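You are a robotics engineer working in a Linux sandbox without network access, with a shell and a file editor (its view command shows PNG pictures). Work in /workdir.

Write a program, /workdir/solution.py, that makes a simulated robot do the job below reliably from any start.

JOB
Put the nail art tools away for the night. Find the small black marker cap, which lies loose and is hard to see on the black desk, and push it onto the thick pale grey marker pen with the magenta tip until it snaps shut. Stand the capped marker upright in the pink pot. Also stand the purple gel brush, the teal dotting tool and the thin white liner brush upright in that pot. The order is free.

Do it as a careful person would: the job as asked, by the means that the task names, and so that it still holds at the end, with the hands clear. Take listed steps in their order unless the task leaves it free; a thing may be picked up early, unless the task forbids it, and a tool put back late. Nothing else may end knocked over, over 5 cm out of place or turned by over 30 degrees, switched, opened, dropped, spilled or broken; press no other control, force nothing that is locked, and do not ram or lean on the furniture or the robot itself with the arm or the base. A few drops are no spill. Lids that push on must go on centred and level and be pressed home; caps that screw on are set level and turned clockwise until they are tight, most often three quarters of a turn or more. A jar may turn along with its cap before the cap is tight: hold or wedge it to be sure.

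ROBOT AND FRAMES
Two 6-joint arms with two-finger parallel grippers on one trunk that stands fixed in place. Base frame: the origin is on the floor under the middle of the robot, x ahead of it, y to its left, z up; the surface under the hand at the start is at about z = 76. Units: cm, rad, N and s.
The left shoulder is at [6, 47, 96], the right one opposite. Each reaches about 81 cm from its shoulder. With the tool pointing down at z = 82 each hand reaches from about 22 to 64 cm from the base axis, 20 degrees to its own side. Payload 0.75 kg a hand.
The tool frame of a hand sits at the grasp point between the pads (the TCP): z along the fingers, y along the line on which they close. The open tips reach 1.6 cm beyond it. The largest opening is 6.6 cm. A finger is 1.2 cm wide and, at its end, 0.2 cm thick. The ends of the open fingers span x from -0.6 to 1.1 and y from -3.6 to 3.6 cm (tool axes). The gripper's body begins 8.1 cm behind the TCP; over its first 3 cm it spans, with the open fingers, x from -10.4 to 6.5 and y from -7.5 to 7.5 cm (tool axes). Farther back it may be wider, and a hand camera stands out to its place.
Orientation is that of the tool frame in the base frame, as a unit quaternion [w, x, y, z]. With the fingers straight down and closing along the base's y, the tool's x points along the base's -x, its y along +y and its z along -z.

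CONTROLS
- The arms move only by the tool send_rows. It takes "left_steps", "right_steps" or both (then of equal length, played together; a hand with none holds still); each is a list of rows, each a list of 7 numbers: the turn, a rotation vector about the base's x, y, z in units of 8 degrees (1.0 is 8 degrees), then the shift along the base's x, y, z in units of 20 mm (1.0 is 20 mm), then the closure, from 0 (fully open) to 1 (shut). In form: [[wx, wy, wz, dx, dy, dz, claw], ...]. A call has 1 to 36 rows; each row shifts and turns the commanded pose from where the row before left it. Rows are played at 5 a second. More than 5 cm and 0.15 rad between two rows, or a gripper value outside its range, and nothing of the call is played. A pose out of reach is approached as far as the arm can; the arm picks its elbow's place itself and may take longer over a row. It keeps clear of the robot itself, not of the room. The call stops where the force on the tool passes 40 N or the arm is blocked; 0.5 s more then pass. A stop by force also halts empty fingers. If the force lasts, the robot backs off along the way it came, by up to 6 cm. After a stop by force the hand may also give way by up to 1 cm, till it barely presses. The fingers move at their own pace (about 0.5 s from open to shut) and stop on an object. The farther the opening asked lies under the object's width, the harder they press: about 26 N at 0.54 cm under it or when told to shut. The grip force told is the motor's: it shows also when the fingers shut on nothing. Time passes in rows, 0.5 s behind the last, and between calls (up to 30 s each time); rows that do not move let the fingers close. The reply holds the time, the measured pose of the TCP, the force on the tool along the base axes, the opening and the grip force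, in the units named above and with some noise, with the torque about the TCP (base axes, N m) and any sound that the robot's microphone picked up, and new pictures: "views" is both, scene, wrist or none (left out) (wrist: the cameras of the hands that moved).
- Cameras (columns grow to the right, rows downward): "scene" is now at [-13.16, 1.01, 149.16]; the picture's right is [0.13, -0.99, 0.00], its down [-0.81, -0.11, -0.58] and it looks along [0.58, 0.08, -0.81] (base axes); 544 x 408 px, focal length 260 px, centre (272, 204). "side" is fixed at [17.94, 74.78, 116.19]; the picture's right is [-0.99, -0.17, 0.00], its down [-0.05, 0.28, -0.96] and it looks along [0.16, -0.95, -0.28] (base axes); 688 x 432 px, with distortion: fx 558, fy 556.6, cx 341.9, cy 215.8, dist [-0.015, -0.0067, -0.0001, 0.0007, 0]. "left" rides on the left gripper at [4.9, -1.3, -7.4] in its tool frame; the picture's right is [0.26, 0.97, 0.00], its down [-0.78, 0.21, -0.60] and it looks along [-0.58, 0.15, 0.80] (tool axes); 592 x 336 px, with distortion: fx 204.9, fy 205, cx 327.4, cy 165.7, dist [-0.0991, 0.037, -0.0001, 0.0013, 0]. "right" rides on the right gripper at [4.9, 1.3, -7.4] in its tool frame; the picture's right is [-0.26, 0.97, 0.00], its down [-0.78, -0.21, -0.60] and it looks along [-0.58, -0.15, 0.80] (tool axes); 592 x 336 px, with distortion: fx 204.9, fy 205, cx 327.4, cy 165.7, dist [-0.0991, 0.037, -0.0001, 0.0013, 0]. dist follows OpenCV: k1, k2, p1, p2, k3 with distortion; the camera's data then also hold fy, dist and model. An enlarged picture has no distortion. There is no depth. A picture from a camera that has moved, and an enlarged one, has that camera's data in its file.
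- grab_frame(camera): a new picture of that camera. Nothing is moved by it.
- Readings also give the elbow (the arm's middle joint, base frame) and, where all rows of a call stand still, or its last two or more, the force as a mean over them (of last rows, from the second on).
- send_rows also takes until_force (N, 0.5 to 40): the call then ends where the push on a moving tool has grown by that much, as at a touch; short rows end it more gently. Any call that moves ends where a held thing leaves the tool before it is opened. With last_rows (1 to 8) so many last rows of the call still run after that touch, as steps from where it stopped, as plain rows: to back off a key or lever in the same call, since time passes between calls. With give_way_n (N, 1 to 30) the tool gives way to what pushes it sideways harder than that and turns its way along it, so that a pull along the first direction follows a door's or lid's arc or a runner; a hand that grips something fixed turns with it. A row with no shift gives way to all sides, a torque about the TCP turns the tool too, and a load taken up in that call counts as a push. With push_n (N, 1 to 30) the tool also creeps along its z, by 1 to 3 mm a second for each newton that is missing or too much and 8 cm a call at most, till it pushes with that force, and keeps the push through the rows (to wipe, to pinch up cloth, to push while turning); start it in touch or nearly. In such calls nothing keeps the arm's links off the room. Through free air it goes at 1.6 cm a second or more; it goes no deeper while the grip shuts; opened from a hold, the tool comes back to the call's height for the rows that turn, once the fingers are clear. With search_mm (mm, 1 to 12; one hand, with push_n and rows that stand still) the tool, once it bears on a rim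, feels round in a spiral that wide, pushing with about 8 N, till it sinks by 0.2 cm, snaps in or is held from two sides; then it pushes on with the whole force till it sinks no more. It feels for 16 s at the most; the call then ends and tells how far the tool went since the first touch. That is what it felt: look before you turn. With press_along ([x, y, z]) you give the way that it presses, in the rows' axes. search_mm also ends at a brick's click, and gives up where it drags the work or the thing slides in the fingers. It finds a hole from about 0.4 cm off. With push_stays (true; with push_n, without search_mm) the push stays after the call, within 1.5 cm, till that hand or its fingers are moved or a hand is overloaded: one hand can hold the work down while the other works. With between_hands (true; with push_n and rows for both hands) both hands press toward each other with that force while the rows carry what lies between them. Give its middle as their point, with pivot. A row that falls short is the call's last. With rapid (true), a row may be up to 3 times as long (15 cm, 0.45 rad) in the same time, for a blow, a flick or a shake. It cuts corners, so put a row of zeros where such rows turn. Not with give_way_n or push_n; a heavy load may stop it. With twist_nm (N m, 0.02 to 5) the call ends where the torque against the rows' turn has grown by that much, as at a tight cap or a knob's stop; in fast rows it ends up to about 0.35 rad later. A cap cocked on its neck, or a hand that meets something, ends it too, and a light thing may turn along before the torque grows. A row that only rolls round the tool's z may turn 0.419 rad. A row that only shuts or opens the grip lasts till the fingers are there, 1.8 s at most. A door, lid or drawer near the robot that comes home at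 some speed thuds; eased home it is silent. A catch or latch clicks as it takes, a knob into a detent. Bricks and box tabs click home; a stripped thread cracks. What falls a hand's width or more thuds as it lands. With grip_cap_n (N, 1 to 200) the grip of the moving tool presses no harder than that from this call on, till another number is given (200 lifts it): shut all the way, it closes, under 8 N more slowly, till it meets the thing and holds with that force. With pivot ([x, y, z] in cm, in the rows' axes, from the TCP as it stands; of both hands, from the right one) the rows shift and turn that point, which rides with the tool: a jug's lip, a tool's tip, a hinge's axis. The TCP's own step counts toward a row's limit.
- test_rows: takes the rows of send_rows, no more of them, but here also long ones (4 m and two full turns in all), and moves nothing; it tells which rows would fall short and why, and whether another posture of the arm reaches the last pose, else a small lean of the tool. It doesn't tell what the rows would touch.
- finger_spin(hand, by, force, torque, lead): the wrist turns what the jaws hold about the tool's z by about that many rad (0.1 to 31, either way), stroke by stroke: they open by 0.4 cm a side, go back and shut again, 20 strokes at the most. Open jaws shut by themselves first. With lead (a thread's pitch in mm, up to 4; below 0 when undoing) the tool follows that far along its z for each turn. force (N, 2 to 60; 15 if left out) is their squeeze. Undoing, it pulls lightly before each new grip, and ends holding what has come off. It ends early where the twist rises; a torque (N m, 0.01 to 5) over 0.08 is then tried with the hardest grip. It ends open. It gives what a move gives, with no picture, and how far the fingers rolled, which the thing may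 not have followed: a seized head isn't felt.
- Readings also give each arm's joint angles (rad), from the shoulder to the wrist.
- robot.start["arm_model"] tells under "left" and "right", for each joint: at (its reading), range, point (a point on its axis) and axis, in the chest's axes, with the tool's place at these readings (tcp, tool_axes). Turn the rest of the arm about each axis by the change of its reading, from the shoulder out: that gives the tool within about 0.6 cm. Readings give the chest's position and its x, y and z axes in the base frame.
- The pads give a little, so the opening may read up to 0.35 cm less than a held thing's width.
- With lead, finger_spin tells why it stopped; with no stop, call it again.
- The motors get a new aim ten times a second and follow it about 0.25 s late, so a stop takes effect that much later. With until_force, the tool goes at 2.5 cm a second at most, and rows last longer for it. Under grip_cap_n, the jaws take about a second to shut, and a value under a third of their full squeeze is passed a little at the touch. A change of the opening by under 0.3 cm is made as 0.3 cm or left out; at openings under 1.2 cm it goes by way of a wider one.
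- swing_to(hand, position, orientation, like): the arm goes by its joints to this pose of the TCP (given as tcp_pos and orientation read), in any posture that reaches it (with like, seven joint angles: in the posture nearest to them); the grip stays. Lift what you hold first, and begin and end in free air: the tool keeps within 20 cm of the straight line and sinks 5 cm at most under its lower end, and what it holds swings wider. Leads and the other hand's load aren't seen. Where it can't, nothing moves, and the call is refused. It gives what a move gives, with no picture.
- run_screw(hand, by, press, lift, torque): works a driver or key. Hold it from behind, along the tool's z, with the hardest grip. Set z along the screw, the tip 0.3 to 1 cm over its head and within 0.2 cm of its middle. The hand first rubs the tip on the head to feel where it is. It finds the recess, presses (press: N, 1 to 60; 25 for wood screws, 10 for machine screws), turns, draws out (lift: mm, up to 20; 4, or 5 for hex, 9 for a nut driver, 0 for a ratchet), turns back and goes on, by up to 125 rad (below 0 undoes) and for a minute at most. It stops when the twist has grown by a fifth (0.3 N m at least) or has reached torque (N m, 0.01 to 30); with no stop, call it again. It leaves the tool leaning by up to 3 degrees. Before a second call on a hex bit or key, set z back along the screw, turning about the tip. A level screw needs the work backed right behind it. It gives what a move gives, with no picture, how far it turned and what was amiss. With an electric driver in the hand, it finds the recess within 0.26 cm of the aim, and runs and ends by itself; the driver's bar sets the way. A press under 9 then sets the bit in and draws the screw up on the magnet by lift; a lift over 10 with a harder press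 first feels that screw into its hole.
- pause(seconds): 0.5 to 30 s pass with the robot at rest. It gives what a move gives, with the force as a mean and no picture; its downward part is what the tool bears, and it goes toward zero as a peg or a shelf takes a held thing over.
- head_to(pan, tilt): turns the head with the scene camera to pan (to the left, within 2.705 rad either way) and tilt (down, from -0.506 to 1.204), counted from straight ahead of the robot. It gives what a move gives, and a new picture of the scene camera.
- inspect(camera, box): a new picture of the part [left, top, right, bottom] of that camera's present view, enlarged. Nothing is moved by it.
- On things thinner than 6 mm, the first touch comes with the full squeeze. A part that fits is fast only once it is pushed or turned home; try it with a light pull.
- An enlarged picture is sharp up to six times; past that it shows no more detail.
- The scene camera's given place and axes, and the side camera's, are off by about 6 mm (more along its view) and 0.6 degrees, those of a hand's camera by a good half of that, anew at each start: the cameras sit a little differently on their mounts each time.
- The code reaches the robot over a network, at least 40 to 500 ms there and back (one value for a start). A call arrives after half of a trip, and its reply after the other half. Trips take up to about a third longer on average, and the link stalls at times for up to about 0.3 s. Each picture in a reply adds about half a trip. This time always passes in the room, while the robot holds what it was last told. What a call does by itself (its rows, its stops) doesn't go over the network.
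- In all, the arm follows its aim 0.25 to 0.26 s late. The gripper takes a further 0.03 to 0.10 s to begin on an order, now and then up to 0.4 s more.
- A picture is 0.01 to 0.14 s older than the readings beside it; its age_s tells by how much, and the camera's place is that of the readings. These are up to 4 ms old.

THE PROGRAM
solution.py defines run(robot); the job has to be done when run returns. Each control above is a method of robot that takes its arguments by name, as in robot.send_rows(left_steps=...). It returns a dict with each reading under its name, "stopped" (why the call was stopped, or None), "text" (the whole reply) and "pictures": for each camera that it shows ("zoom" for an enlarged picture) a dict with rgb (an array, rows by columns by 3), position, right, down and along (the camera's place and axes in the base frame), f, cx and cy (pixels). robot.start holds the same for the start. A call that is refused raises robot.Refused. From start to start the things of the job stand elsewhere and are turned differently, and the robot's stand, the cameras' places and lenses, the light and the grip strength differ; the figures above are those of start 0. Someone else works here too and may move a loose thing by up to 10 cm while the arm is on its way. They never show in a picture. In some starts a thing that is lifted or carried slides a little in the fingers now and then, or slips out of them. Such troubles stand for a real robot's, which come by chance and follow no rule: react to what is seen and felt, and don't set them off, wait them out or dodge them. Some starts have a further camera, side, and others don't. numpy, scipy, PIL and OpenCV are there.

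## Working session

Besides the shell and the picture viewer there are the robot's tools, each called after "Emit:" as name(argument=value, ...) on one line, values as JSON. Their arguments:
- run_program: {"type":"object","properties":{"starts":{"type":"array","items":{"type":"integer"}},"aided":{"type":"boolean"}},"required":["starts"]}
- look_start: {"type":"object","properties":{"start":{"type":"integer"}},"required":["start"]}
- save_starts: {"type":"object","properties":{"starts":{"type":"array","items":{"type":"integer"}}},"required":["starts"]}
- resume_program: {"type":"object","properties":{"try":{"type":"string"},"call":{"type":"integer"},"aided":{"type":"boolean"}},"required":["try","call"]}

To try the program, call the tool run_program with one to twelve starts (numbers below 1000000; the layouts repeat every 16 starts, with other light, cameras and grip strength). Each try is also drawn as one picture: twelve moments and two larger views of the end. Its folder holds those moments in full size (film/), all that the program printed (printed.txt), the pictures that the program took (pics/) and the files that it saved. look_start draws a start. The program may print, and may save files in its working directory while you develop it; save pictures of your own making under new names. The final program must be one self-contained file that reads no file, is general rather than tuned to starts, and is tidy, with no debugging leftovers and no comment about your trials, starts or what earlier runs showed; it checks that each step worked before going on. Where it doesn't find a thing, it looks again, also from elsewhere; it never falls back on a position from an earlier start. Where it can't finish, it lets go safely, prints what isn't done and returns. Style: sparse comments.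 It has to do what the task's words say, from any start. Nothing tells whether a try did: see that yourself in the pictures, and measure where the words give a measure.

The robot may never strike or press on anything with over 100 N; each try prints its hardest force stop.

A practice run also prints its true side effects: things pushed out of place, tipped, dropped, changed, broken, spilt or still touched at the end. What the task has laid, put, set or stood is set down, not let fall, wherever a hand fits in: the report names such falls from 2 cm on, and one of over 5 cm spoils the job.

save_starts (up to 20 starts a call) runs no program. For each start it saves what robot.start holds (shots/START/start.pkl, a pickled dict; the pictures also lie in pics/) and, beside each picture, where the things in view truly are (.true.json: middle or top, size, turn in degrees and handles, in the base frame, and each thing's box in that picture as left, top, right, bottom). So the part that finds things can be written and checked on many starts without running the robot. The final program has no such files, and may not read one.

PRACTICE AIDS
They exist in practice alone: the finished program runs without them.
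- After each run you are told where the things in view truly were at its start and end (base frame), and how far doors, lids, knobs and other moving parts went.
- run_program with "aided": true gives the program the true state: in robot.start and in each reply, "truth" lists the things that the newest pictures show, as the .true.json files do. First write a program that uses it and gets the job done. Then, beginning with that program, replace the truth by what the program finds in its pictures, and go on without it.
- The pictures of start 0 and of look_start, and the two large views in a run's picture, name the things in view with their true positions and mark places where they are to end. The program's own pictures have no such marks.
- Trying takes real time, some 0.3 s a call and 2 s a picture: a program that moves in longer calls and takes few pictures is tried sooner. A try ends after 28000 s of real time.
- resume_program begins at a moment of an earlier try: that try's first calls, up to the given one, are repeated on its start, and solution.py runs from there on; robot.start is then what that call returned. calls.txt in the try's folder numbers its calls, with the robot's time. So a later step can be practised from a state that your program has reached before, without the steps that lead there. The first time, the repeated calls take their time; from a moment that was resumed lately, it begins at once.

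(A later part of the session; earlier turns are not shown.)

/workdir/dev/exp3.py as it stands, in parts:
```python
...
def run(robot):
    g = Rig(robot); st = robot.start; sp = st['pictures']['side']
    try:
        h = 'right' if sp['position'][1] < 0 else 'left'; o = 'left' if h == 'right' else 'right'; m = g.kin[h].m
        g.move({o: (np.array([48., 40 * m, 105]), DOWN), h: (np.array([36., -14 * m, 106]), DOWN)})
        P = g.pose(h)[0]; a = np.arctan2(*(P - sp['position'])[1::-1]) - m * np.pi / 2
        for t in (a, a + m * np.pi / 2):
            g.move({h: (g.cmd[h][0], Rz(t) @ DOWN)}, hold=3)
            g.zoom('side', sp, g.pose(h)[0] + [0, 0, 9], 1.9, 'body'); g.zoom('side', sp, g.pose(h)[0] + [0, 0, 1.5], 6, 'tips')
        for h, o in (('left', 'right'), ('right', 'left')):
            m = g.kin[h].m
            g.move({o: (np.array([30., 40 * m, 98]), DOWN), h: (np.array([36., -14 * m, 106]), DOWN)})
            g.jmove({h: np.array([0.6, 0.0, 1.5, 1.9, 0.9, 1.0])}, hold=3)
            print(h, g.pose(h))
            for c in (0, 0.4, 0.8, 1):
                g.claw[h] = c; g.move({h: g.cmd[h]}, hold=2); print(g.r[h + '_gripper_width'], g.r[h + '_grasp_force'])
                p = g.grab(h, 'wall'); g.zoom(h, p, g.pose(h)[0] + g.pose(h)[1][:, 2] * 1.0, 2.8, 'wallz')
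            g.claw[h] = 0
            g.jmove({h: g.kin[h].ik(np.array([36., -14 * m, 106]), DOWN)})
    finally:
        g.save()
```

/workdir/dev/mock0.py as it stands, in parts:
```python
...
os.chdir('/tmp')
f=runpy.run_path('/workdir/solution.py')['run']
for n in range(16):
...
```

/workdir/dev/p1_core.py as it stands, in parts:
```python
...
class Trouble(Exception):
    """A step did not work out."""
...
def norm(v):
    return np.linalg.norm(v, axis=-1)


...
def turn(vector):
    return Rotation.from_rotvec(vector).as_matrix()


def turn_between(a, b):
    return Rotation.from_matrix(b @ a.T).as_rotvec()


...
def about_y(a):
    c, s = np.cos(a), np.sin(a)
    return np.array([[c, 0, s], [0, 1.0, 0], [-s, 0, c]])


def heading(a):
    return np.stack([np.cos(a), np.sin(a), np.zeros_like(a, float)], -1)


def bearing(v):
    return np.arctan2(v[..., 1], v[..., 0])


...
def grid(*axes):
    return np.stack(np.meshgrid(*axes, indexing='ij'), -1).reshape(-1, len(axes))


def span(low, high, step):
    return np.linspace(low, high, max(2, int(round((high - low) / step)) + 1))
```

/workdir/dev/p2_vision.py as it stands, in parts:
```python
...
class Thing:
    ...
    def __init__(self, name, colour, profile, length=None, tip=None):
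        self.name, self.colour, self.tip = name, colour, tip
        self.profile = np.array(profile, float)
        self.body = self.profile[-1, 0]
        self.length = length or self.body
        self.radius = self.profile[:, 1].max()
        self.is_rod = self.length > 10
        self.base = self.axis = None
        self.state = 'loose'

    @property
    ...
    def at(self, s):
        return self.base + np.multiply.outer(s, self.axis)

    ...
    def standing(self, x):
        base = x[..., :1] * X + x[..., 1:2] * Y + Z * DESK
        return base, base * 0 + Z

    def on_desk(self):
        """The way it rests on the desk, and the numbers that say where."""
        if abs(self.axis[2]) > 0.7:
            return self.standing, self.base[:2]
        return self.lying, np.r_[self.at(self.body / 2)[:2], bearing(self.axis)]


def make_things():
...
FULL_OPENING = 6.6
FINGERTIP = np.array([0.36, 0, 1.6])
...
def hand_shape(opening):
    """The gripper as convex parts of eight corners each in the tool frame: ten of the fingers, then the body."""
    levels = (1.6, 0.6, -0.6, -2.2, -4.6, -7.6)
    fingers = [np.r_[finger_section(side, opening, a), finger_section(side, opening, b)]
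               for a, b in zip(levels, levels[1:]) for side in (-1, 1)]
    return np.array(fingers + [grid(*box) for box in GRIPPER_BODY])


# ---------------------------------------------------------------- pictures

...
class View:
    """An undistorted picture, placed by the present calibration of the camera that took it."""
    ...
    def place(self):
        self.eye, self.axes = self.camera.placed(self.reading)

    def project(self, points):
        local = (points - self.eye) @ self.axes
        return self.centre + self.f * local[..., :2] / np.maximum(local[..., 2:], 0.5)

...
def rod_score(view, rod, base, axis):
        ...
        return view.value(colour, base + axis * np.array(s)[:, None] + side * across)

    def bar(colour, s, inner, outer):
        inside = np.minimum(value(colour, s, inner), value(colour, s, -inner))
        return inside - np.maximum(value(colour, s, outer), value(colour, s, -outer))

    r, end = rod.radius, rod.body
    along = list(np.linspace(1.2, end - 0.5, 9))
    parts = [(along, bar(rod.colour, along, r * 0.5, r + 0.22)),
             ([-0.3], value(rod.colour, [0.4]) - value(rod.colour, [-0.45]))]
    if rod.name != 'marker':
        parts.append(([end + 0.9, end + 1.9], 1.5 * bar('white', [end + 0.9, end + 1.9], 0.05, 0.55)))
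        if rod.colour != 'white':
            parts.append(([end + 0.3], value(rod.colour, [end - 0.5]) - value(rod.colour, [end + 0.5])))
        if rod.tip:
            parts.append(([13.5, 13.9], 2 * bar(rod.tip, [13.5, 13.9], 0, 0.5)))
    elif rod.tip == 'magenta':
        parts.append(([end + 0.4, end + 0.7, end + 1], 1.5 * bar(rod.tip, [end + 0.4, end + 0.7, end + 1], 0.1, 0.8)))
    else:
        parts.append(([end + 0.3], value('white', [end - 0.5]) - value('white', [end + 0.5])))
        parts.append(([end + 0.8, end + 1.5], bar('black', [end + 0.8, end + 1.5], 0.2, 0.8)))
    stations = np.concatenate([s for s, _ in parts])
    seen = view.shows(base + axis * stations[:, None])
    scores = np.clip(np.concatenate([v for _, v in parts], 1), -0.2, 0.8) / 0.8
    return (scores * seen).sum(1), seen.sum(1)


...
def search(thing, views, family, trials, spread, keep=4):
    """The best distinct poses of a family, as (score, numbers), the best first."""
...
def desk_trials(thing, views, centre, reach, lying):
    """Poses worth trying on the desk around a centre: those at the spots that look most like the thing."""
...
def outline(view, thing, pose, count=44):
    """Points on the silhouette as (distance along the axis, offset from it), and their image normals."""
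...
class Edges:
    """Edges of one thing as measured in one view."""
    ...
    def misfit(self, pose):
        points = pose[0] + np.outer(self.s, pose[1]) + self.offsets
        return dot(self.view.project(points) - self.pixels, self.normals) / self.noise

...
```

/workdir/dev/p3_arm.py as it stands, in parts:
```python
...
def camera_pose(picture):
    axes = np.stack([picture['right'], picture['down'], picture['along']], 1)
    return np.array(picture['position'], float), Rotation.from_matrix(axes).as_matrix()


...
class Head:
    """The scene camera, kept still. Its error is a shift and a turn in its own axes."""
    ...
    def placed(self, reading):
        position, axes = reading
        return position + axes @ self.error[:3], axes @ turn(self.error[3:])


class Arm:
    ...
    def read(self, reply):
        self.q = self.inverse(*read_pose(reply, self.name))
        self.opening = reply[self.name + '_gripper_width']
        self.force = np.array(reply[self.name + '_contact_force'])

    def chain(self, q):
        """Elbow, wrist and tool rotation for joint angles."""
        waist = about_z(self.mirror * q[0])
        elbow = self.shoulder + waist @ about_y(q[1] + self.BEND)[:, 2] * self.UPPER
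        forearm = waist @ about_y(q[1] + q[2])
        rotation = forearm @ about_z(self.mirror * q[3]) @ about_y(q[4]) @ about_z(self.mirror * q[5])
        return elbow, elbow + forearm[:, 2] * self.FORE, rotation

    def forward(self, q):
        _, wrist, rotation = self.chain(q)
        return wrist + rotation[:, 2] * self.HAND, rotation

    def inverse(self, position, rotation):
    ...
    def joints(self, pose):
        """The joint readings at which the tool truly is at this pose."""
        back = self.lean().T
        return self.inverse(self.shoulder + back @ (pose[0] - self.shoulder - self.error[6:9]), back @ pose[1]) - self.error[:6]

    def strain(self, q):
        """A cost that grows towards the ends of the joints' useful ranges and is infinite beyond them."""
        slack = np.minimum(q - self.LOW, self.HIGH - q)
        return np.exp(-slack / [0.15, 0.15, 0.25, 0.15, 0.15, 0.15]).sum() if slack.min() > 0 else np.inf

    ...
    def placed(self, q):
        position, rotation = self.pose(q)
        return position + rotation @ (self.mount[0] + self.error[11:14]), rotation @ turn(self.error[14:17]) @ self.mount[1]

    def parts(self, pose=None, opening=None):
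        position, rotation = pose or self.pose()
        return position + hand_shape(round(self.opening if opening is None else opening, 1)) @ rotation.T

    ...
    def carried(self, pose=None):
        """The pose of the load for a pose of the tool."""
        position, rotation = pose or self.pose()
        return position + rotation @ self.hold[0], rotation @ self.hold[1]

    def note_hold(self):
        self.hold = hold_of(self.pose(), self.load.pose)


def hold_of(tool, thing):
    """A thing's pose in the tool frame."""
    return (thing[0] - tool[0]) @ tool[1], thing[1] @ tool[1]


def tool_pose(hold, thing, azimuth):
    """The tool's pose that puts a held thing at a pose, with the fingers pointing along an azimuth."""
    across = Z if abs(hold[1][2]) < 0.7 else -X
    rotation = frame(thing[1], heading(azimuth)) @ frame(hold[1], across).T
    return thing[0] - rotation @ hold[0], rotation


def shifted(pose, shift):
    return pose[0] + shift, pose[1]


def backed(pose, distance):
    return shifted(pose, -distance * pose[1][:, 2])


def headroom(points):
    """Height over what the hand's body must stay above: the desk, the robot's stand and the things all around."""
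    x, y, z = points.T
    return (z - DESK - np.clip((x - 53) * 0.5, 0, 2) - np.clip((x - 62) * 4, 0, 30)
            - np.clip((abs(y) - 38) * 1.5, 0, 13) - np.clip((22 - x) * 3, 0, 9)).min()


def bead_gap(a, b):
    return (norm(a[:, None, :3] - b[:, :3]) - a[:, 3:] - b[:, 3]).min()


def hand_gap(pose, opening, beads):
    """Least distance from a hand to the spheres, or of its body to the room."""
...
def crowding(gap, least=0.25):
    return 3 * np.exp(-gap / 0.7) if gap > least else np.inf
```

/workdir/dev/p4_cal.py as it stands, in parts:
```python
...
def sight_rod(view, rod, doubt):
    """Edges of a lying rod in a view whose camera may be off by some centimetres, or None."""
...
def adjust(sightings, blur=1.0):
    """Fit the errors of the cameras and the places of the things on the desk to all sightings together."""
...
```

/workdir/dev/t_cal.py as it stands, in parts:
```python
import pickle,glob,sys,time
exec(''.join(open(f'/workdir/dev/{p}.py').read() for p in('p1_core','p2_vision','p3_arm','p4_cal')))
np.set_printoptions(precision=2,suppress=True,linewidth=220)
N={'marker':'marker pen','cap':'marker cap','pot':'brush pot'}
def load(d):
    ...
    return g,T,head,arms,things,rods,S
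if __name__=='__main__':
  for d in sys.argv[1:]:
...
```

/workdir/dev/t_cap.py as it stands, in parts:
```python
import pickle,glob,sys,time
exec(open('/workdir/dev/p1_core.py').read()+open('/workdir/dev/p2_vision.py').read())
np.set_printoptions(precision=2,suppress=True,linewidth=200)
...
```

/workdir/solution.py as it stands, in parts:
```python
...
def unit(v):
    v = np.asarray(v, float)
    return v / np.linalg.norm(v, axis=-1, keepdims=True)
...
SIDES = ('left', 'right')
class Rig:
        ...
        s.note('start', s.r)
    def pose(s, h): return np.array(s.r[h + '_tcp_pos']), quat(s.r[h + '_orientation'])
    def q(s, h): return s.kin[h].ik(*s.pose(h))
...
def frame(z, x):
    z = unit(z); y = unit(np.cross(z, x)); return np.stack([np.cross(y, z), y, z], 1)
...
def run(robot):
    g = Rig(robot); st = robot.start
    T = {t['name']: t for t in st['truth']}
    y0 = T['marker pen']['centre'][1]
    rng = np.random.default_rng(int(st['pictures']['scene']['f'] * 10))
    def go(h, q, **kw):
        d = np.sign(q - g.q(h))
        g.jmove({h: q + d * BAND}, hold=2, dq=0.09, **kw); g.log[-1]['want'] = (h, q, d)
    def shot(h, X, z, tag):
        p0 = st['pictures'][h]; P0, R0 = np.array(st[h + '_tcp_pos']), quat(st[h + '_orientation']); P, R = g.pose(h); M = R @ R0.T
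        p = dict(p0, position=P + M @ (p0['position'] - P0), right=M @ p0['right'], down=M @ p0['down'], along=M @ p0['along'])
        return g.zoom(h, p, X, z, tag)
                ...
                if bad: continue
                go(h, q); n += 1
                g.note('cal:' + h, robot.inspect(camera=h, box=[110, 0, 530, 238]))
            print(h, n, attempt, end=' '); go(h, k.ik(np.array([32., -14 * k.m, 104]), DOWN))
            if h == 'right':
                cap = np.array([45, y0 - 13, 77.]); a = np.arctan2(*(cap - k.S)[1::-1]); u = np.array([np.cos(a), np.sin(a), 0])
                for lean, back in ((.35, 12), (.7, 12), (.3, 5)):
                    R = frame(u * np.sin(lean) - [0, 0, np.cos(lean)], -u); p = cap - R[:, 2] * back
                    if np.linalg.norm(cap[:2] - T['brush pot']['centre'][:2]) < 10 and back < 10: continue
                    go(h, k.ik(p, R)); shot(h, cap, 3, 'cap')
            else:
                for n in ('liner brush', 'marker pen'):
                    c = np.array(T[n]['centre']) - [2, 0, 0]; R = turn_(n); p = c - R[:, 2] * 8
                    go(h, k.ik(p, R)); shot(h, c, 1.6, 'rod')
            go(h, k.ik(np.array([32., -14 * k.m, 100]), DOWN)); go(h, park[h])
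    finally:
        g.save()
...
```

```bash
cd /workdir; python3 - <<'E'
s=open('/workdir/dev/p2_vision.py').read()
s=s.replace("bar(rod.colour, along, r * 0.5, r + 0.22)","bar(rod.colour, along, r - 0.2, r + 0.22)")
s=s.replace("""        parts.append(([end + 0.4, end + 0.7, end + 1], 1.5 * bar(rod.tip, [end + 0.4, end + 0.7, end + 1], 0.1, 0.8)))""",
"""        neck = end + np.linspace(0.3, 0.9, 5)
        parts.append((neck, 1.5 * bar(rod.tip, neck, 0.1, 0.8)))""")
s=s.replace("-0.2, 0.8) / 0.8","-0.2, 0.55) / 0.55")
open('/workdir/dev/p2_vision.py','w').write(s)
E
cat > dev/p5_rig.py <<'E'
# ---------------------------------------------------------------- moving and looking

def row_poses(arm, aims, pace):
    """Tool poses along a line through joint space, as far apart as rows at this pace allow."""
    fine = np.concatenate([np.linspace(a, b, int(abs(b - a).max() / 0.008) + 2)[1:] for a, b in zip(aims, aims[1:])])
    kept, before = [arm.forward(aims[0])], None
    last = aims[0]
    for q in fine:
        pose = arm.forward(q)
        cosine = (np.trace(pose[1] @ kept[-1][1].T) - 1) / 2
        if before and (norm(pose[0] - kept[-1][0]) > pace or cosine < np.cos(0.13) or abs(q - last).max() > 0.2):
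            kept.append(before)
            last = q
        before = pose
    return kept + [before]


class Rig:
    """The robot and what is known of the things on the desk."""

    STILL = 0.0012

    def __init__(self, robot):
        self.robot = robot
        self.arms = [Arm(side, robot.start) for side in SIDES]
        self.head = None
        self.things = make_things()
        self.marker, self.cap, self.pot = (self.things[name] for name in ('marker', 'cap', 'pot'))
        self.rods = [thing for thing in self.things.values() if thing.is_rod]

    def other(self, arm):
        return self.arms[arm is self.arms[0]]

    def call(self, control, **arguments):
        reply = getattr(self.robot, control)(**arguments)
        for arm in self.arms:
            arm.read(reply)
        return reply

    def command(self, arm, aims, pace=3.0, rest=1, **options):
        """Move an arm's commanded pose through joint angles."""
        poses = row_poses(arm, [arm.aim, *aims], pace)
        rows = [np.r_[turn_between(a[1], b[1]) / np.radians(8), (b[0] - a[0]) / 2, arm.claw].tolist()
                for a, b in zip(poses, poses[1:])] + [[0.0] * 6 + [arm.claw]] * rest
        arm.aim = aims[-1]
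        for first in range(0, len(rows), 36):
            reply = self.call('send_rows', **{arm.name + '_steps': rows[first:first + 36]}, **options)
            if reply['stopped']:
                arm.aim, arm.play = arm.q, np.zeros(6)
                break
        self.check_loads()
        return reply

    def check_loads(self):
        for arm in self.arms:
            if arm.load:
                thing = arm.load
                thing.pose = arm.carried()
                if arm.opening < 0.25:
                    arm.load, thing.state = None, 'lost'
                    raise Trouble(f'the {thing.name} slipped out')

    def drive(self, arm, path, **options):
        """Send an arm along joint readings, each with the lead that the joints' friction takes up."""
        offset, last, aims = arm.aim - arm.q - arm.play * arm.BAND, arm.q, []
        for q in path:
            moves = abs(q - last) > self.STILL
            arm.play, last = np.where(moves, np.sign(q - last), arm.play), np.where(moves, q, last)
            aims.append(q + offset + arm.play * arm.BAND)
        return self.command(arm, aims, **options)

    def settle(self, arm, pose, tolerance):
        """Correct an arm until its fingertips are within a tolerance of a pose; tell whether they are."""
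        target = arm.joints(pose)
        for tries_left in range(8, -1, -1):
            position, rotation = arm.pose()
            miss = max(norm(position - pose[0]), 5 * norm(turn_between(rotation, pose[1])))
            if miss < tolerance or miss > 4 or not tries_left:
                return miss < tolerance + 0.3
            before, wanted = arm.q, target - arm.q
            self.drive(arm, [target])
            stuck = (abs(wanted) > self.STILL) & ((arm.q - before) * np.sign(wanted) < 0.4 * abs(wanted))
            arm.play = np.where(stuck, arm.play * 0.6, arm.play)

    def line(self, arm, pose):
        """Joint readings along the straight way to a pose."""
        position, rotation = arm.pose()
        swing = turn_between(rotation, pose[1])
        count = int(norm(pose[0] - position) / 1.5 + norm(swing) / 0.1) + 1
        path = [arm.joints((position + (pose[0] - position) * t, turn(swing * t) @ rotation))
                for t in np.arange(1, count + 1) / count]
        if abs(np.diff([arm.q] + path, axis=0)).max() > 0.6:
            raise Trouble(f'the {arm.name} hand cannot go straight there')
        return path

    def slide(self, arm, pose, tolerance=None, pace=1.2):
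        self.drive(arm, self.line(arm, pose), pace=pace)
        if tolerance and not self.settle(arm, pose, tolerance):
            raise Trouble(f'the {arm.name} hand is held up')

    def obstacles(self, arm=None, skip=()):
        """Spheres over the things that lie or stand about, and over the other arm and its load."""
        beads = [thing.beads() for thing in self.things.values() if thing.state in ('loose', 'potted') and thing not in skip]
        if arm:
            other = self.other(arm)
            beads += [other.beads()] + ([other.load.beads()] if other.load and other.load not in skip else [])
        return np.concatenate(beads + [[[0, 0, 0, 1.0]]])

    def room(self, arm, q, beads):
        """Least clearance of a hand, its forearm and its load at these joint readings."""
        pose = arm.pose(q)
        forearm = np.c_[np.linspace(*arm.chain(q)[:2], 4)[2:], [4.5, 4.5]]
        gaps = [hand_gap(pose, arm.opening, beads), bead_gap(forearm, beads), arm.parts(pose)[:2, :, 2].min() - DESK]
        if arm.load:
            load = arm.load.beads(arm.carried(pose))
            gaps += [bead_gap(load, beads), headroom(load[:, :3])]
        return min(gaps)

    def route(self, arm, target):
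        """Joint readings that lead to a target with room to spare, higher up where the direct way has none."""
        beads = self.obstacles(arm)
        first, last = self.room(arm, arm.q, beads), self.room(arm, target, beads)
        (start, _), (end, _) = poses = arm.pose(), arm.pose(target)
        ways = [[]]
        for rise, inward in itertools.product((5, 10, 16), (0, 7)):
            raised = [shifted(pose, Z * max(min(start[2], end[2]) + rise - pose[0][2], 1)
                              + unit((arm.shoulder - pose[0]) * [1, 1, 0]) * inward) for pose in poses]
            corners = [q for q in map(arm.joints, raised) if np.isfinite(arm.strain(q))]
            ways += [corners, corners[:1] + [arm.home] + corners[1:]]
        best = -np.inf, None
        for way in sorted(ways, key=lambda way: any(q is arm.home for q in way)):
            corners = [arm.q] + way + [target]
            spare = np.inf
            for q in np.concatenate([np.linspace(a, b, int(abs(b - a).max() / 0.09) + 3)[1:] for a, b in zip(corners, corners[1:])]):
                position = arm.pose(q)[0]
                needed = min(3, first - 0.3 + 0.2 * abs(q - arm.q).max() / 0.09, last - 0.3 + 0.25 * norm(position - end))
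                spare = min(spare, self.room(arm, q, beads) - needed)
                if spare < best[0]:
                    break
            best = max(best, (spare, corners[1:]), key=lambda item: item[0])
            if spare > 0:
                break
        if best[0] < -1.5:
            raise Trouble(f'the {arm.name} hand has no free way')
        return best[1]

    def travel(self, arm, pose, tolerance=0.5):
        self.drive(arm, self.route(arm, arm.joints(pose)))
        if tolerance and not self.settle(arm, pose, tolerance):
            raise Trouble(f'the {arm.name} hand did not get there')

    def park(self, arm):
        if abs(arm.q - arm.home).max() > 0.15:
            self.drive(arm, self.route(arm, arm.home))

    def grip(self, arm, opening):
        arm.claw = float(np.clip(1 - opening / FULL_OPENING, 0, 1))
        self.command(arm, [arm.aim], rest=3)

    def look(self, camera, points, margin):
        """An enlarged picture of the points and a margin around them."""
        eye, axes = camera.placed(camera.q)
        local = (np.atleast_2d(points) - eye) @ axes
        depth, lens = np.maximum(local[:, 2:], 2), camera.lens
        rays = local[:, :2] / depth
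        square, (k1, k2) = np.minimum(dot(rays, rays), 3)[:, None], lens.get('dist', (0, 0))[:2]
        pixels = [lens['cx'], lens['cy']] + lens['f'] * rays * (1 + k1 * square + k2 * square ** 2)
        full, pad = np.array(lens['rgb'].shape[1::-1]), margin * lens['f'] / depth
        low, high = np.clip((pixels - pad).min(0), 0, full), np.clip((pixels + pad).max(0), 0, full)
        size = full * max(((high - low) / full).max(), 1 / 6)
        corner = np.clip((low + high - size) / 2, 0, full - size)
        return self.picture(camera, np.r_[corner, corner + size])

    def picture(self, camera, box):
        picture = self.robot.inspect(camera=camera.name, box=[int(v) for v in box])['pictures']['zoom']
        blocks = np.concatenate([arm.parts()[:10 if arm is camera else None] for arm in self.arms])
        return View(picture, camera, blocks, self.pot if self.pot.state == 'loose' else None)


E
python3 - <<'E'
s=open('/workdir/dev/p2_vision.py').read()
s=s.replace("        self.state = 'loose'\n","        self.state = 'lost'\n")
s+='''def spot(thing, views, centre, reach):
    """Search the desk around a centre for a thing: (score, pose) of the likeliest places, the best first."""
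    found = []
    for family in [thing.lying] * (thing.radius < 2) + [thing.standing] * (not thing.is_rod):
        lying = family == thing.lying
        spread = np.array([0.3, 0.3, 0.04]) if thing.is_rod else np.array([0.35, 0.35, 0.25])[:2 + lying] * [thing.radius, thing.radius, 1][:2 + lying]
        trials = desk_trials(thing, views, centre, reach, lying)
        found += [(score - 0.06 * (lying and not thing.is_rod), family(x)) for score, x in search(thing, views, family, trials, spread)]
    return sorted(found, key=lambda item: -item[0])


def measure(thing, views, doubt=0.4):
    """Refine where a thing rests on the desk; tell whether the views bear it out."""
    family, x = thing.on_desk()
    x, share = fit(thing, views, family, x, np.array([doubt, doubt, 0.8 * doubt / thing.length])[:len(x)])
    if share > 0.45:
        thing.pose = family(x)
    return share > 0.45


'''
open('/workdir/dev/p2_vision.py','w').write(s)
E
cat > dev/p6_find.py <<'E'
class Scout(Rig):
    """Calibrates the cameras and keeps track of the things."""

    LEAST_SCORE = 0.66

    def __init__(self, robot):
        super().__init__(robot)
        self.overviews = []

    def survey(self):
        return self.look(self.head, grid((24, 60), (-36, 36), [DESK]), 0)

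    def vacant(self, thing, pose):
        """Whether no other thing is known to be at that place."""
        middle = np.r_[pose[0] + pose[1] * thing.body / 2, 0][None]
        if thing is self.pot:
            return True
        inside = self.pot.state == 'loose' and norm((middle[0, :3] - self.pot.base)[:2]) < self.pot.radius
        return not inside and bead_gap(middle, self.obstacles(skip=[thing])) > 0.25

    def locate(self, thing, views, centre=(42, 0), reach=50):
        """Find and measure a thing on the desk in these views; tell whether it was there."""
        for score, pose in spot(thing, views, centre, reach)[:2]:
            if score > self.LEAST_SCORE and self.vacant(thing, pose):
                thing.pose, thing.state = pose, 'loose'
                measure(thing, views)
                return True
        return False

    def viewpoints(self, arm, target, count):
        """Joint readings, unlike each other, from which a hand's camera looks at a point."""
        rng, beads, options = np.random.default_rng(1), self.obstacles(arm), []
        for tilt, azimuth, roll, distance in rng.uniform([0, -np.pi, -np.pi, 21], [1.0, np.pi, np.pi, 30], (900, 4)):
            sight = heading(azimuth) * np.sin(tilt) - Z * np.cos(tilt)
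            rotation = frame(sight, heading(roll)) @ about_y(0.3)
            q = arm.joints((target - sight * distance - rotation @ arm.mount[0], rotation))
            if arm.strain(q) < 0.5 and self.room(arm, q, beads) > 4.5:
                options.append(q)
        options = np.array(options + [arm.home])
        chosen = [options[norm(options[:-1] - arm.q).argmin()]] if len(options) > 1 else []
        while 0 < len(chosen) < min(count, len(options) - 1):
            apart = norm((options[:-1, None] - chosen) * [3, 2, 2, 1.5, 2, 0.5]).min(1)
            chosen.append(options[apart.argmax()])
        return sorted(chosen, key=lambda q: -q[5])

    def wide_view(self, arm):
        height, width = arm.lens['rgb'].shape[:2]
        return self.picture(arm, np.array([0.185, 0, 0.895, 0.71]) * [width, height, width, height])

    def calibrate(self):
        """Work out the errors of both arms and all cameras from the rods as they lie."""
        for arm in self.arms:
            self.park(arm)
        self.head = Head(self.call('head_to', pan=0.0, tilt=0.93)['pictures']['scene'])
        view = self.survey()
        for thing in [self.pot] + self.rods:
            self.locate(thing, [view])
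        rods = [rod for rod in self.rods if rod.state == 'loose']
        if len(rods) < 2:
            raise Trouble('the tools were not found')
        views, sightings = [view], [Edges(view, rod, rod.pose, 0.1) for rod in rods]
        middle = np.mean([rod.at(rod.body / 2) for rod in rods], 0)
        for arm in self.arms:
            for k, q in enumerate(self.viewpoints(arm, middle - Y * arm.mirror * 3, 7)):
                self.drive(arm, self.route(arm, q), rest=3)
                views.append(self.wide_view(arm))
                sightings += filter(None, (sight_rod(views[-1], rod, 4.5 if k < 2 else 2) for rod in rods))
                if k < 3:
                    adjust(sightings, 20)
                    adjust(sightings, 4)
            self.park(arm)
            arm.doubt = 0.15
        adjust(sightings, 3)
        adjust([Edges(view, rod, rod.pose, 0.15) for view in views for rod in rods])
        self.overviews = views[1:]
        self.locate(self.pot, views)

    def find_cap(self):
        tiles = [self.look(self.head, (x, y, DESK), 0) for x in (33, 50) for y in (-14, 14)]
        self.cap.pose, self.cap.state = spot(self.cap, self.overviews + tiles, (42, 0), 50)[0][1], 'loose'


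E
cat > dev/p7_job.py <<'E'
# ---------------------------------------------------------------- the job

def pinch(thing, along, rotation, gap=0.0):
    """The tool's pose with the fingertips around a place on a thing and a gap above the desk."""
    position = thing.at(along) - rotation @ (FINGERTIP - 0.25 * Z)
    lowest = (position + hand_shape(round(2 * thing.radius, 1))[:2] @ rotation.T)[..., 2].min()
    return position + Z * (DESK + gap - lowest), rotation


def side_grasp(thing, along, lean, tilt):
    """Across a lying thing, the fingers leaning towards its base and tilted about its axis."""
    down = turn(thing.axis * tilt) @ (-Z * np.cos(lean) - thing.axis * np.sin(lean))
    return pinch(thing, along, frame(down, thing.axis))


def top_grasp(thing, azimuth, lean):
    """Over a standing thing, the fingers leaning along an azimuth."""
    down = heading(azimuth) * np.sin(lean) - Z * np.cos(lean)
    return pinch(thing, 0.45, frame(down, -heading(azimuth)), 0.1)


def ranked(options):
    return sorted((option for option in options if np.isfinite(option[0])), key=lambda option: option[0])


def pose_cost(arm, poses, opening, beads, least=0.25):
    cost = max(arm.strain(arm.joints(pose)) for pose in poses)
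    return cost + crowding(min(hand_gap(pose, opening, beads) for pose in poses), least) if np.isfinite(cost) else cost


AZIMUTHS = np.arange(36) * np.pi / 18


class Job(Scout):
    """Caps the marker and stands the tools in the pot."""

    def grasps(self, arm, thing):
        """Ways for a hand to take a thing from the desk, as (cost, function that gives the pose), the best first."""
        if thing.is_rod:
            along, lean = (8.2, 0.44) if thing is self.marker else (9.2, 0.38)
            ways = [(8 * tilt ** 2, functools.partial(side_grasp, thing, along, lean, tilt)) for tilt in span(-0.3, 0.3, 0.05)]
        else:
            ways = [(2 * (lean - 0.2) ** 2, functools.partial(top_grasp, thing, azimuth, lean))
                    for azimuth in AZIMUTHS[::2] for lean in (0.1, 0.25, 0.4, 0.55)]
        beads, opening = self.obstacles(skip=[thing]), 2 * thing.radius + 1.4
        return ranked((cost + pose_cost(arm, [backed(way(), d) for d in (0, 2.5, 5, 8)], opening, beads), way) for cost, way in ways)

    def take(self, arm, thing, grasp):
        """Pick a thing up from the desk, looking at it twice on the way down."""
        planned = thing.at(thing.body / 2)
        self.grip(arm, FULL_OPENING)
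        self.travel(arm, backed(grasp(), 8))
        view = self.look(arm, thing.at(np.array([0, thing.length])), 2.5)
        if not self.locate(thing, [view], planned[:2], 3) or norm(thing.at(thing.body / 2) - planned) > 2:
            thing.state = 'lost'
            raise Trouble(f'the {thing.name} is not where it was')
        self.grip(arm, 2 * thing.radius + 1.4)
        self.slide(arm, backed(grasp(), 1.6 if thing.is_rod else 2.6), 0.15)
        view = self.look(arm, thing.at(np.array([0, thing.length])), 1.0)
        if not measure(thing, [view], 0.2):
            thing.state = 'lost'
            raise Trouble(f'the {thing.name} is not under the hand')
        self.slide(arm, shifted(grasp(), Z * 0.4), 0.08, pace=0.6)
        self.slide(arm, shifted(grasp(), Z * (-0.15 if thing.is_rod else 0)), pace=0.3)
        self.grip(arm, 0)
        if arm.opening < 2 * thing.radius - 0.45:
            raise Trouble(f'the fingers missed the {thing.name}')
        base, axis = hold_of(arm.pose(), thing.pose)
        arm.load, arm.hold, thing.state = thing, (base * [1, 0, 1], unit(axis * [1, 0, 1])), 'held'
        self.slide(arm, shifted(arm.pose(), Z * 5))

    def check_hold(self, arm):
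        """Measure how a rod sits in the fingers."""
        rod, (position, rotation) = arm.load, arm.pose()
        views = [self.look(camera, rod.at(np.array([0, rod.length])), 2) for camera in (arm, self.head)]
        base, axis = arm.hold
        along = (FINGERTIP - base) @ axis

        def family(x):
            across = np.cross(Y, axis)
            turned = unit(axis + across * x[..., 3:4] + Y * x[..., 4:5])
            middle = base + axis * (along + x[..., :1]) + across * x[..., 1:2] + Y * x[..., 2:3]
            return position + (middle - turned * along) @ rotation.T, turned @ rotation.T

        x, share = fit(rod, views, family, np.zeros(5), [0.5, 0.2, 0.1, 0.1, 0.03], (0.5, 0.25, 0.12, 0.07))
        if share > 0.4:
            rod.pose = family(x)
            arm.note_hold()

    def stands(self, arm, hold):
        """Poses in which a hand stands the marker on the desk, the best first."""
        beads, options = self.obstacles(skip=[self.marker]), []
        for foot in grid(span(30, 46, 4), span(-16, 16, 4), [DESK]):
            cost = crowding(bead_gap(self.marker.beads((foot, Z)), beads) - 1.5)
            for azimuth in AZIMUTHS if np.isfinite(cost) else ():
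                pose = tool_pose(hold, (foot, Z), azimuth)
                options.append((cost + pose_cost(arm, [pose, shifted(pose, Z * 4)], 1.2, beads), pose))
        return ranked(options)

    def presses(self, arm, hold, seat, beads):
        """Poses in which a hand has the cap home on the marker, the best first."""
        poses = [tool_pose(hold, seat, azimuth) for azimuth in AZIMUTHS]
        return ranked((pose_cost(arm, [shifted(pose, seat[1] * d) for d in (0, 5)], 2.4, beads), pose) for pose in poses)

    def plan_capping(self):
        """Which hand holds the marker, how and where, and how the other takes the cap."""
        plans, things = [], self.obstacles(skip=[self.marker, self.cap])
        for holder in self.arms:
            presser = self.other(holder)
            picks = self.grasps(presser, self.cap)[:6]
            for grasp_cost, grasp in self.grasps(holder, self.marker)[:1] if picks else ():
                hold = hold_of(grasp(), self.marker.pose)
                for stand_cost, stand in self.stands(holder, hold)[:40]:
                    beads = np.r_[things, holder.beads(stand, 1.2)]
                    seat = stand[0] + stand[1] @ hold[0] + Z * self.marker.body, Z
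                    for pick_cost, pick in picks:
                        press = self.presses(presser, hold_of(pick(), self.cap.pose), seat, beads)
                        cost = pose_cost(presser, [backed(pick(), d) for d in (0, 4, 8)], 4, beads, 2) + press[0][0] if press else np.inf
                        plans.append((grasp_cost + stand_cost + pick_cost + cost, holder, grasp, stand, pick))
        return ranked(plans)[0][1:]

    def cap_marker(self):
        holder, grasp, stand, pick = self.plan_capping()
        presser, marker, cap = self.other(holder), self.marker, self.cap
        foot = stand[0] + stand[1] @ hold_of(grasp(), marker.pose)[0]
        azimuth = bearing(stand[1][:, 2])
        self.take(holder, marker, grasp)
        self.travel(holder, tool_pose(holder.hold, (foot + Z * 3, Z), azimuth))
        self.check_hold(holder)
        self.slide(holder, tool_pose(holder.hold, (foot + Z * 0.5, Z), azimuth), 0.1)
        self.slide(holder, tool_pose(holder.hold, (foot - Z * 0.15, Z), azimuth), pace=0.3)
        self.check_hold(holder)
        self.take(presser, cap, pick)
        seat = marker.at(marker.body), marker.axis
        press = self.presses(presser, presser.hold, seat, self.obstacles(presser, [marker]))[0][1]
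        self.travel(presser, shifted(press, marker.axis * 5))
        self.slide(presser, shifted(press, marker.axis * 2.3), 0.08)
        self.probe(holder, presser, press)


def run(robot):
    job = Job(robot)
    job.calibrate()
    job.find_cap()
    job.cap_marker()
E
cat > dev/debug.py <<'E'


# ================= development only
import pickle, time, traceback
np.set_printoptions(precision=2, suppress=True, linewidth=200)
NAMES = {'marker': 'marker pen', 'cap': 'marker cap', 'pot': 'brush pot'}
LOG, TRUTH, OUT = [], {}, open('dev.txt', 'w')
def say(*a):
    print(*a, file=OUT, flush=True)
class Spy:
    def __init__(s, robot):
        s.r, s.start, s.n, s.t, s.Refused = robot, robot.start, 0, 0, robot.Refused
        for t in robot.start.get('truth', []): TRUTH[t['name']] = t
    def __getattr__(s, name):
        def f(**k):
            r = getattr(s.r, name)(**k); s.n += 1; s.t = r.get('time', s.t)
            for t in r.get('truth', []): TRUTH[t['name']] = t
            if r.get('stopped'): say('  STOP', s.n, r['stopped'])
            for l in r.get('text', '').split('\n'):
                if 'sound' in l.lower() or 'hear' in l.lower(): say('  SOUND', s.n, l)
            if s.n > 1500: raise SystemExit('too many calls')
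            return r
        return f
def wrap(cls, name, after):
    f = getattr(cls, name)
    def g(self, *a, **k):
        n0 = self.robot.n; t0 = time.process_time()
        try: r = f(self, *a, **k)
        except Trouble as e:
            say(f'[{n0}-{self.robot.n}] {name} TROUBLE {e}'); raise
        text = after(self, r, *a, **k)
        if text is not None: say(f'[{n0}-{self.robot.n}] t{self.robot.t:.0f} cpu{time.process_time() - t0:.1f} {name}', text)
        return r
    setattr(cls, name, g)
def off(th):
    t = TRUTH.get(NAMES.get(th.name, th.name))
    return f"{th.name} {th.at(th.length / 2)} ax {th.axis}" + (f" d {th.at(th.length / 2) - t['centre']} tilt {t.get('tilt')}" if t else '')
def miss(arm, pose):
    p, R = arm.pose(); return f'{arm.name} dp {p - pose[0]} dr {norm(turn_between(R, pose[1])):.3f} q {arm.q} F {arm.force} w {arm.opening}'
wrap(Rig, 'settle', lambda s, r, arm, pose, tol: f'{r} tol {tol} ' + miss(arm, pose))
wrap(Rig, 'slide', lambda s, r, arm, pose, tolerance=None, **k: None if tolerance else miss(arm, pose))
wrap(Rig, 'grip', lambda s, r, arm, o: f'{arm.name} {o} -> {arm.opening}' if o == 0 else None)
wrap(Scout, 'locate', lambda s, r, th, *a, **k: f'{r} ' + (off(th) if r else th.name))
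wrap(Scout, 'calibrate', lambda s, r: '\n'.join([''] + [f'{a.name} {np.degrees(a.error[:6])} {a.error[6:9]} {a.error[11:14]}' for a in s.arms] + [off(t) for t in s.rods + [s.pot]]))
wrap(Scout, 'find_cap', lambda s, r: off(s.cap))
wrap(Job, 'take', lambda s, r, arm, th, g: f'{off(th)} hold {arm.hold}')
wrap(Job, 'check_hold', lambda s, r, arm: f'{off(arm.load)} hold {arm.hold}')
wrap(Job, 'plan_capping', lambda s, r: f'{r[0].name} {r[1].args[1:]} stand {r[2][0]} {r[2][1][:, 2]} pick {r[3].args[1:]}')
_fit = fit
def fit(thing, views, family, start, spread, *a):
    x, share = _fit(thing, views, family, start, spread, *a)
    if len(x) != 5 or len(views) > 1:
        say(f'    fit {thing.name} share {share:.2f} dx {x - start}')
        for v in views[:2]: draw(v, thing, family(x))
    return x, share
def draw(v, thing, pose):
    im = (255 * (np.clip(v.rgb, 0, 255) / 255) ** .6).astype(np.uint8)[..., ::-1].copy(); e = Edges(v, thing, pose, .1)
    s, o, _ = outline(v, thing, pose)
    for p in v.project(pose[0] + np.outer(s, pose[1]) + o): cv2.circle(im, tuple(np.clip(p, -9, 999).astype(int).tolist()), 1, (0, 0, 255))
    for p, m in zip(e.pixels, e.misfit(pose)): cv2.circle(im, tuple(p.astype(int).tolist()), 1, (0, 255, 0) if abs(m) < 2.5 else (255, 128, 0))
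    LOG.append(0); cv2.imwrite(f'fit_{len(LOG):03d}_{SPY.n}_{thing.name[:3]}_{v.camera.name}.jpg', im)
_run = run
def run(robot):
    global SPY
    SPY = Spy(robot)
    try: _run(SPY)
    except Exception: say(traceback.format_exc()); print('EXCEPTION')
    say('calls', SPY.n, 'time', SPY.t, 'cpu', time.process_time())
E
cat > dev/probe.py <<'E'
def probe(s, holder, presser, press):
    m, c = s.marker, s.cap
    def shots():
        for cam in (presser, holder, s.head):
            v = s.look(cam, m.at(np.array([9.5, 14.])), 1.2); draw(v, m, m.pose); draw(v, c, c.pose)
        say(off(m), '|', off(c))
    shots()
    s.slide(presser, shifted(press, m.axis * .7), .08, pace=.3); shots()
    for k in range(14):
        p, R = presser.forward(presser.aim)
        r = s.command(presser, [presser.inverse(p - m.axis * (.3 if k < 6 else .5), R)], pace=.2, rest=2)
        say(k, miss(presser, press), 'holder', holder.pose()[0], holder.force, 'lead', (presser.aim - presser.q) * 1e3, r[presser.name + '_torque'])
        if r['stopped'] or 'click' in r['text']: break
    say(r['text']); shots()
    s.grip(presser, 2.4); s.slide(presser, backed(presser.pose(), 6)); shots()
Job.probe = probe
E
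cat > build.sh <<'E'
#!/bin/bash
cd /workdir; cat dev/p[0-9]_*.py > solution.py
for x in "$@"; do cat dev/$x.py >> solution.py; done
python3 -m py_compile solution.py && wc -l solution.py
E
chmod +x build.sh; ./build.sh debug probe
cat > dev/mock.py <<'E'
"""Crude stand-in for the simulator: kinematics with dead bands and errors, flat-shaded pictures, sticky grasps."""
import sys,pickle,json,glob,runpy,os,numpy as np,cv2,types
G={};exec(''.join(open(f'/workdir/dev/{p}.py').read() for p in('p1_core','p2_vision','p3_arm')),G);globals().update({k:v for k,v in G.items() if k[0]!='_'})
COL=dict(white=(235,235,235),purple=(185,120,225),teal=(60,190,195),black=(22,22,22),pink=(215,170,185),magenta=(150,40,110),tan=(215,160,95),metal=(190,190,190))
NM={'marker':'marker pen','cap':'marker cap','pot':'brush pot'}
class Mock:
    class Refused(Exception): pass
    def __init__(s,n,trouble=0):
        s.rng=np.random.default_rng(n);s.start=st=pickle.load(open(f'/workdir/shots/{n%16}/start.pkl','rb'));th={}
        for f in glob.glob(f'/workdir/shots/{n%16}/pics/*.true.json'):
            for t in json.load(open(f))['things']: th[t['name']]=t
        s.T=make_things();s.t=0;s.trouble=trouble;s.moved=set();s.notes=[]
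        for k,t in s.T.items():
            c=np.array(th[NM.get(k,k)]['centre']);t.state='loose'
            t.pose=(c+X*t.length/2,-X) if t.is_rod else (c*[1,1,0]+Z*76,Z)
        s.A={h:Arm(h,st) for h in SIDES}
        for a in s.A.values(): a.error=a.SPREAD*s.rng.normal(size=17)*.6;a.cmd=a.forward(a.q);a.bias=s.rng.normal(size=6)*.004
        for p in st['pictures'].values(): p['rgb']=p['rgb']*0+60
        s.head=dict(st['pictures']['scene']);s.snapped=False
    def reply(s,stopped=None,sound=''):
        r=dict(stopped=stopped,text=sound,time=s.t,pictures={},truth=[dict(name=NM.get(k,k),centre=t.at(t.length/2),tilt=round(float(np.degrees(np.arccos(t.axis[2]))))) for k,t in s.T.items()])
        for h,a in s.A.items():
            p,R=a.forward(a.q);q=Rotation.from_matrix(R).as_quat()
            r.update({h+'_tcp_pos':p.round(2),h+'_orientation':np.r_[q[3],q[:3]].round(3),h+'_gripper_width':a.opening,h+'_contact_force':[0,0,0],h+'_torque':[0,0,0],h+'_grasp_force':0})
        return r
    def fall(s,t,shift=0):
        pot=s.T['pot']
        if t.is_rod and t.axis[2]>.7 and norm((t.base-pot.base)[:2])<2.6 and t.base[2]<82:
            if t.base[2]>78: s.notes.append('fell in '+t.name)
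            t.base=t.base*[1,1,0]+Z*76.7;d=unit((t.at(7)-pot.base)*[1,1,0]);t.axis=unit(pot.base+d*(2.95-t.radius)+Z*7.5-t.base);t.state='potted';return
        t.state='loose'
        if not t.is_rod and t.axis[2]>.95 and t.base[2]<76.6 and not shift: t.pose=t.standing(t.base[:2]);return
        b,m=bearing(t.axis),t.at(t.body/2)[:2]
        for _ in range(100):
            t.pose=t.lying(np.r_[m+s.rng.normal(size=2)*shift,b+s.rng.normal()*shift*.3])
            if not shift or s.free(t): break
            shift+=.05
    def free(s,t): return bead_gap(t.beads(),np.concatenate([o.beads() for o in s.T.values() if o is not t and o.state!='on']))>.3 and 24<t.at(t.body/2)[0]<60 and (t is s.T['pot'] or norm((t.at(t.body/2)-s.T['pot'].base)[:2])>3.5)
    def send_rows(s,**k):
        sound='';m,c=s.T['marker'],s.T['cap']
        for h,a in s.A.items():
            if h+'_steps' not in k: continue
            rows=np.array(k[h+'_steps']);assert 1<=len(rows)<=36
            for r in rows:
                assert norm(r[:3])*np.radians(8)<=.15 and norm(r[3:6])*2<=5 and 0<=r[6]<=1,r
                s.t+=.2;a.cmd=(a.cmd[0]+r[3:6]*2,turn(r[:3]*np.radians(8))@a.cmd[1]);q=a.inverse(*a.cmd)-a.bias;b=a.BAND*1.3
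                new=np.clip(a.q,q-b,q+b);assert abs(new-a.q).max()<.7 and new[4]>.12 and abs(new[[3,5]]).max()<3.06,(new,a.q)
                a.q=new;low=a.parts()[:2,:,2].min()-76
                if a.load: low=min(low,a.carried()[0][2]-(76.7 if norm((a.carried()[0]-s.T['pot'].base)[:2])<3 else 76))
                if a.load is c and m.state=='held' and norm((a.carried()[0]-m.at(10.1))[:2])<.4:
                    d=a.carried()[0][2]-m.at(10.1)[2];low=min(low,d)
                    if d<-1 and not s.snapped: s.snapped=True;sound='sound: a click'
                if low<0: a.q=a.joints(shifted(a.pose(),-Z*low))
                if a.load: a.load.pose=a.carried()
                if s.snapped and c.state!='held': c.pose=m.at(10.1),m.axis;c.state='on'
                want=6.6*(1-r[6]);tip=a.pose()[0]+a.pose()[1]@(FINGERTIP-.25*Z)
                if a.load and want>2*a.load.radius:
                    t,a.load=a.load,None
                    if t is c and s.snapped: t.state='on'
                    else: s.fall(t)
                elif not a.load and want<a.opening:
                    for t in s.T.values():
                        if t.state=='loose' and t.radius<2 and want<2*t.radius<a.opening and norm(t.beads()[:,:3]-tip).min()<.7:
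                            b,ax=hold_of(a.pose(),t.pose);a.load,a.hold,t.state=t,(b*[1,0,1],unit(ax*[1,0,1])),'held'
                a.opening=2*a.load.radius-.2 if a.load else want
                for t in s.T.values():
                    if t.state in('loose','potted'):
                        if hand_gap(a.pose(),a.opening,t.beads())<-.1 and headroom(a.parts()[10:].reshape(-1,3))>0: s.notes.append('hit '+t.name)
                        if a.load and bead_gap(a.load.beads(),t.beads())<-.15: s.notes.append(a.load.name+' hit '+t.name)
                    if s.trouble and t.state=='loose' and t.name not in s.moved and 4<norm(tip-t.at(t.body/2))<13 and s.rng.random()<.02 and not any(o.state=='potted' for o in s.T.values() if t is s.T['pot']):
                        s.moved.add(t.name);old=t.pose;s.notes.append('MOVED '+t.name)
                        for _ in range(100):
                            t.pose=old[0]+heading(s.rng.uniform(0,7))*s.rng.uniform(4,10),old[1]
                            if s.free(t) and min(hand_gap(b.pose(),b.opening,t.beads()) for b in s.A.values())>1: break
                if s.trouble and a.load and not(a.load is c and s.snapped) and a.load.at(a.load.body/2)[2]>79 and 'slip'+a.load.name not in s.moved and s.rng.random()<.004:
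                    t,a.load=a.load,None;s.moved.add('slip'+t.name);s.notes.append('SLIP '+t.name);s.fall(t,2);a.opening=0
                    return s.reply('the held thing left the tool')
        s.t+=.5
        return s.reply(None,sound)
    def pause(s,**k): return s.reply()
    def head_to(s,pan,tilt):
        al=heading(np.float64(pan))*np.cos(tilt)-Z*np.sin(tilt);r=-heading(np.float64(pan+np.pi/2));s.head.update(along=al,right=r,down=np.cross(al,r))
        return dict(s.reply(),pictures=dict(scene=s.head))
    def inspect(s,camera,box):
        if camera=='scene': L=s.head;told=camera_pose(L);eye,ax=told[0]+.3,told[1]
        else:
            a=s.A[camera];L=a.lens;eye,ax=a.placed(a.q);p,R=a.forward(a.q);told=p+R@a.mount[0],R@a.mount[1]
        H,W=L['rgb'].shape[:2];assert 0<=box[0]<box[2]<=W and 0<=box[1]<box[3]<=H,box
        z=W/(box[2]-box[0]);f=L['f']*z;c=(np.array([L['cx'],L['cy']])-box[:2])*z;P=[]
        ring=lambda ax_:heading(np.arange(16)*np.pi/8)@frame(ax_,[.3,.5,.1]).T
        for t in s.T.values():
            if t.name=='pot':
                w=ring(Z)
                for i in range(16):
                    for k in range(5): P.append((np.array([t.base+w[j]*(3.05+.05*l)+Z*1.5*l for j in(i-1,i) for l in(k,k+1)]),'pink'))
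                continue
            seg=[(x,np.interp(x,*t.profile.T),t.colour) for x in sorted({*t.profile[:,0],*np.arange(0,t.body,1.5)})]
            if t is s.T['marker']: seg+=[] if s.snapped else [(10.1,.46,'magenta'),(10.8,.46,'magenta'),(11.4,.11,'magenta'),(11.8,.05,'magenta')]
            elif t.is_rod: seg+=[(10.5,.3,'metal'),(13.2,.16,'metal'),(t.length,.12,t.tip or 'metal')]
            w=ring(t.axis)
            P+=[(np.r_[t.at(a[0])+w*a[1],t.at(b[0])+w*b[1]],b[2]) for a,b in zip(seg,seg[1:]) if b[0]>a[0]]
        for h,a in s.A.items(): P+=[(p,'black') for p in a.parts()[:10 if h==camera else None]]
        im=np.full((H*2,W*2,3),55,np.uint8)
        for p,col in sorted(P,key=lambda p:-norm(p[0].mean(0)-eye)):
            l=(p-eye)@ax
            if l[:,2].min()>.8: cv2.fillConvexPoly(im,cv2.convexHull((((c+f*l[:,:2]/l[:,2:])*2-.5)*16).astype(np.int32)),COL[col],shift=4)
        im=cv2.resize(im,(W,H),interpolation=cv2.INTER_AREA)
        return dict(truth=s.reply()['truth'],pictures=dict(zoom=dict(rgb=im,position=told[0],right=told[1][:,0],down=told[1][:,1],along=told[1][:,2],f=f,cx=c[0],cy=c[1])))
if __name__=='__main__':
    for n in sys.argv[2:]:
        d=f'/tmp/mock{n}';os.system(f'rm -rf {d}');os.makedirs(d);os.chdir(d);m=Mock(int(n),int(sys.argv[1]));runpy.run_path('/workdir/solution.py')['run'](m)
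        print(n,'OK' if m.snapped and all(t.state=='potted' for t in m.T.values() if t.is_rod) else 'FAIL',round(m.t),list(dict.fromkeys(m.notes)),flush=True)
E
time timeout 500 python3 dev/mock.py 0 0; cut -c1-220 /tmp/mock0/dev.txt | head -70
```

```text
1207 solution.py
EXCEPTION
0 FAIL 5 []
Traceback (most recent call last):
  File "/workdir/solution.py", line 1189, in run
    try: _run(SPY)
         ~~~~^^^^^
  File "/workdir/solution.py", line 1121, in run
    job.calibrate()
    ~~~~~~~~~~~~~^^
  File "/workdir/solution.py", line 1151, in g
    try: r = f(self, *a, **k)
             ~^^^^^^^^^^^^^^^
  File "/workdir/solution.py", line 953, in calibrate
    self.locate(thing, [view])
    ~~~~~~~~~~~^^^^^^^^^^^^^^^
  File "/workdir/solution.py", line 1151, in g
    try: r = f(self, *a, **k)
             ~^^^^^^^^^^^^^^^
  File "/workdir/solution.py", line 919, in locate
    for score, pose in spot(thing, views, centre, reach)[:2]:
                       ~~~~^^^^^^^^^^^^^^^^^^^^^^^^^^^^^
  File "/workdir/solution.py", line 478, in spot
    for family in [thing.lying] * (thing.radius < 2) + [thing.standing] * (not thing.is_rod):
                  ~~~~~~~~~~~~~~^~~~~~~~~~~~~~~~~~~~
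TypeError: can't multiply sequence by non-int of type 'numpy.bool'

calls 4 time 4.600000000000001 cpu 1.0174196
real	0m1.280s
user	0m1.026s
sys	0m0.187s
```

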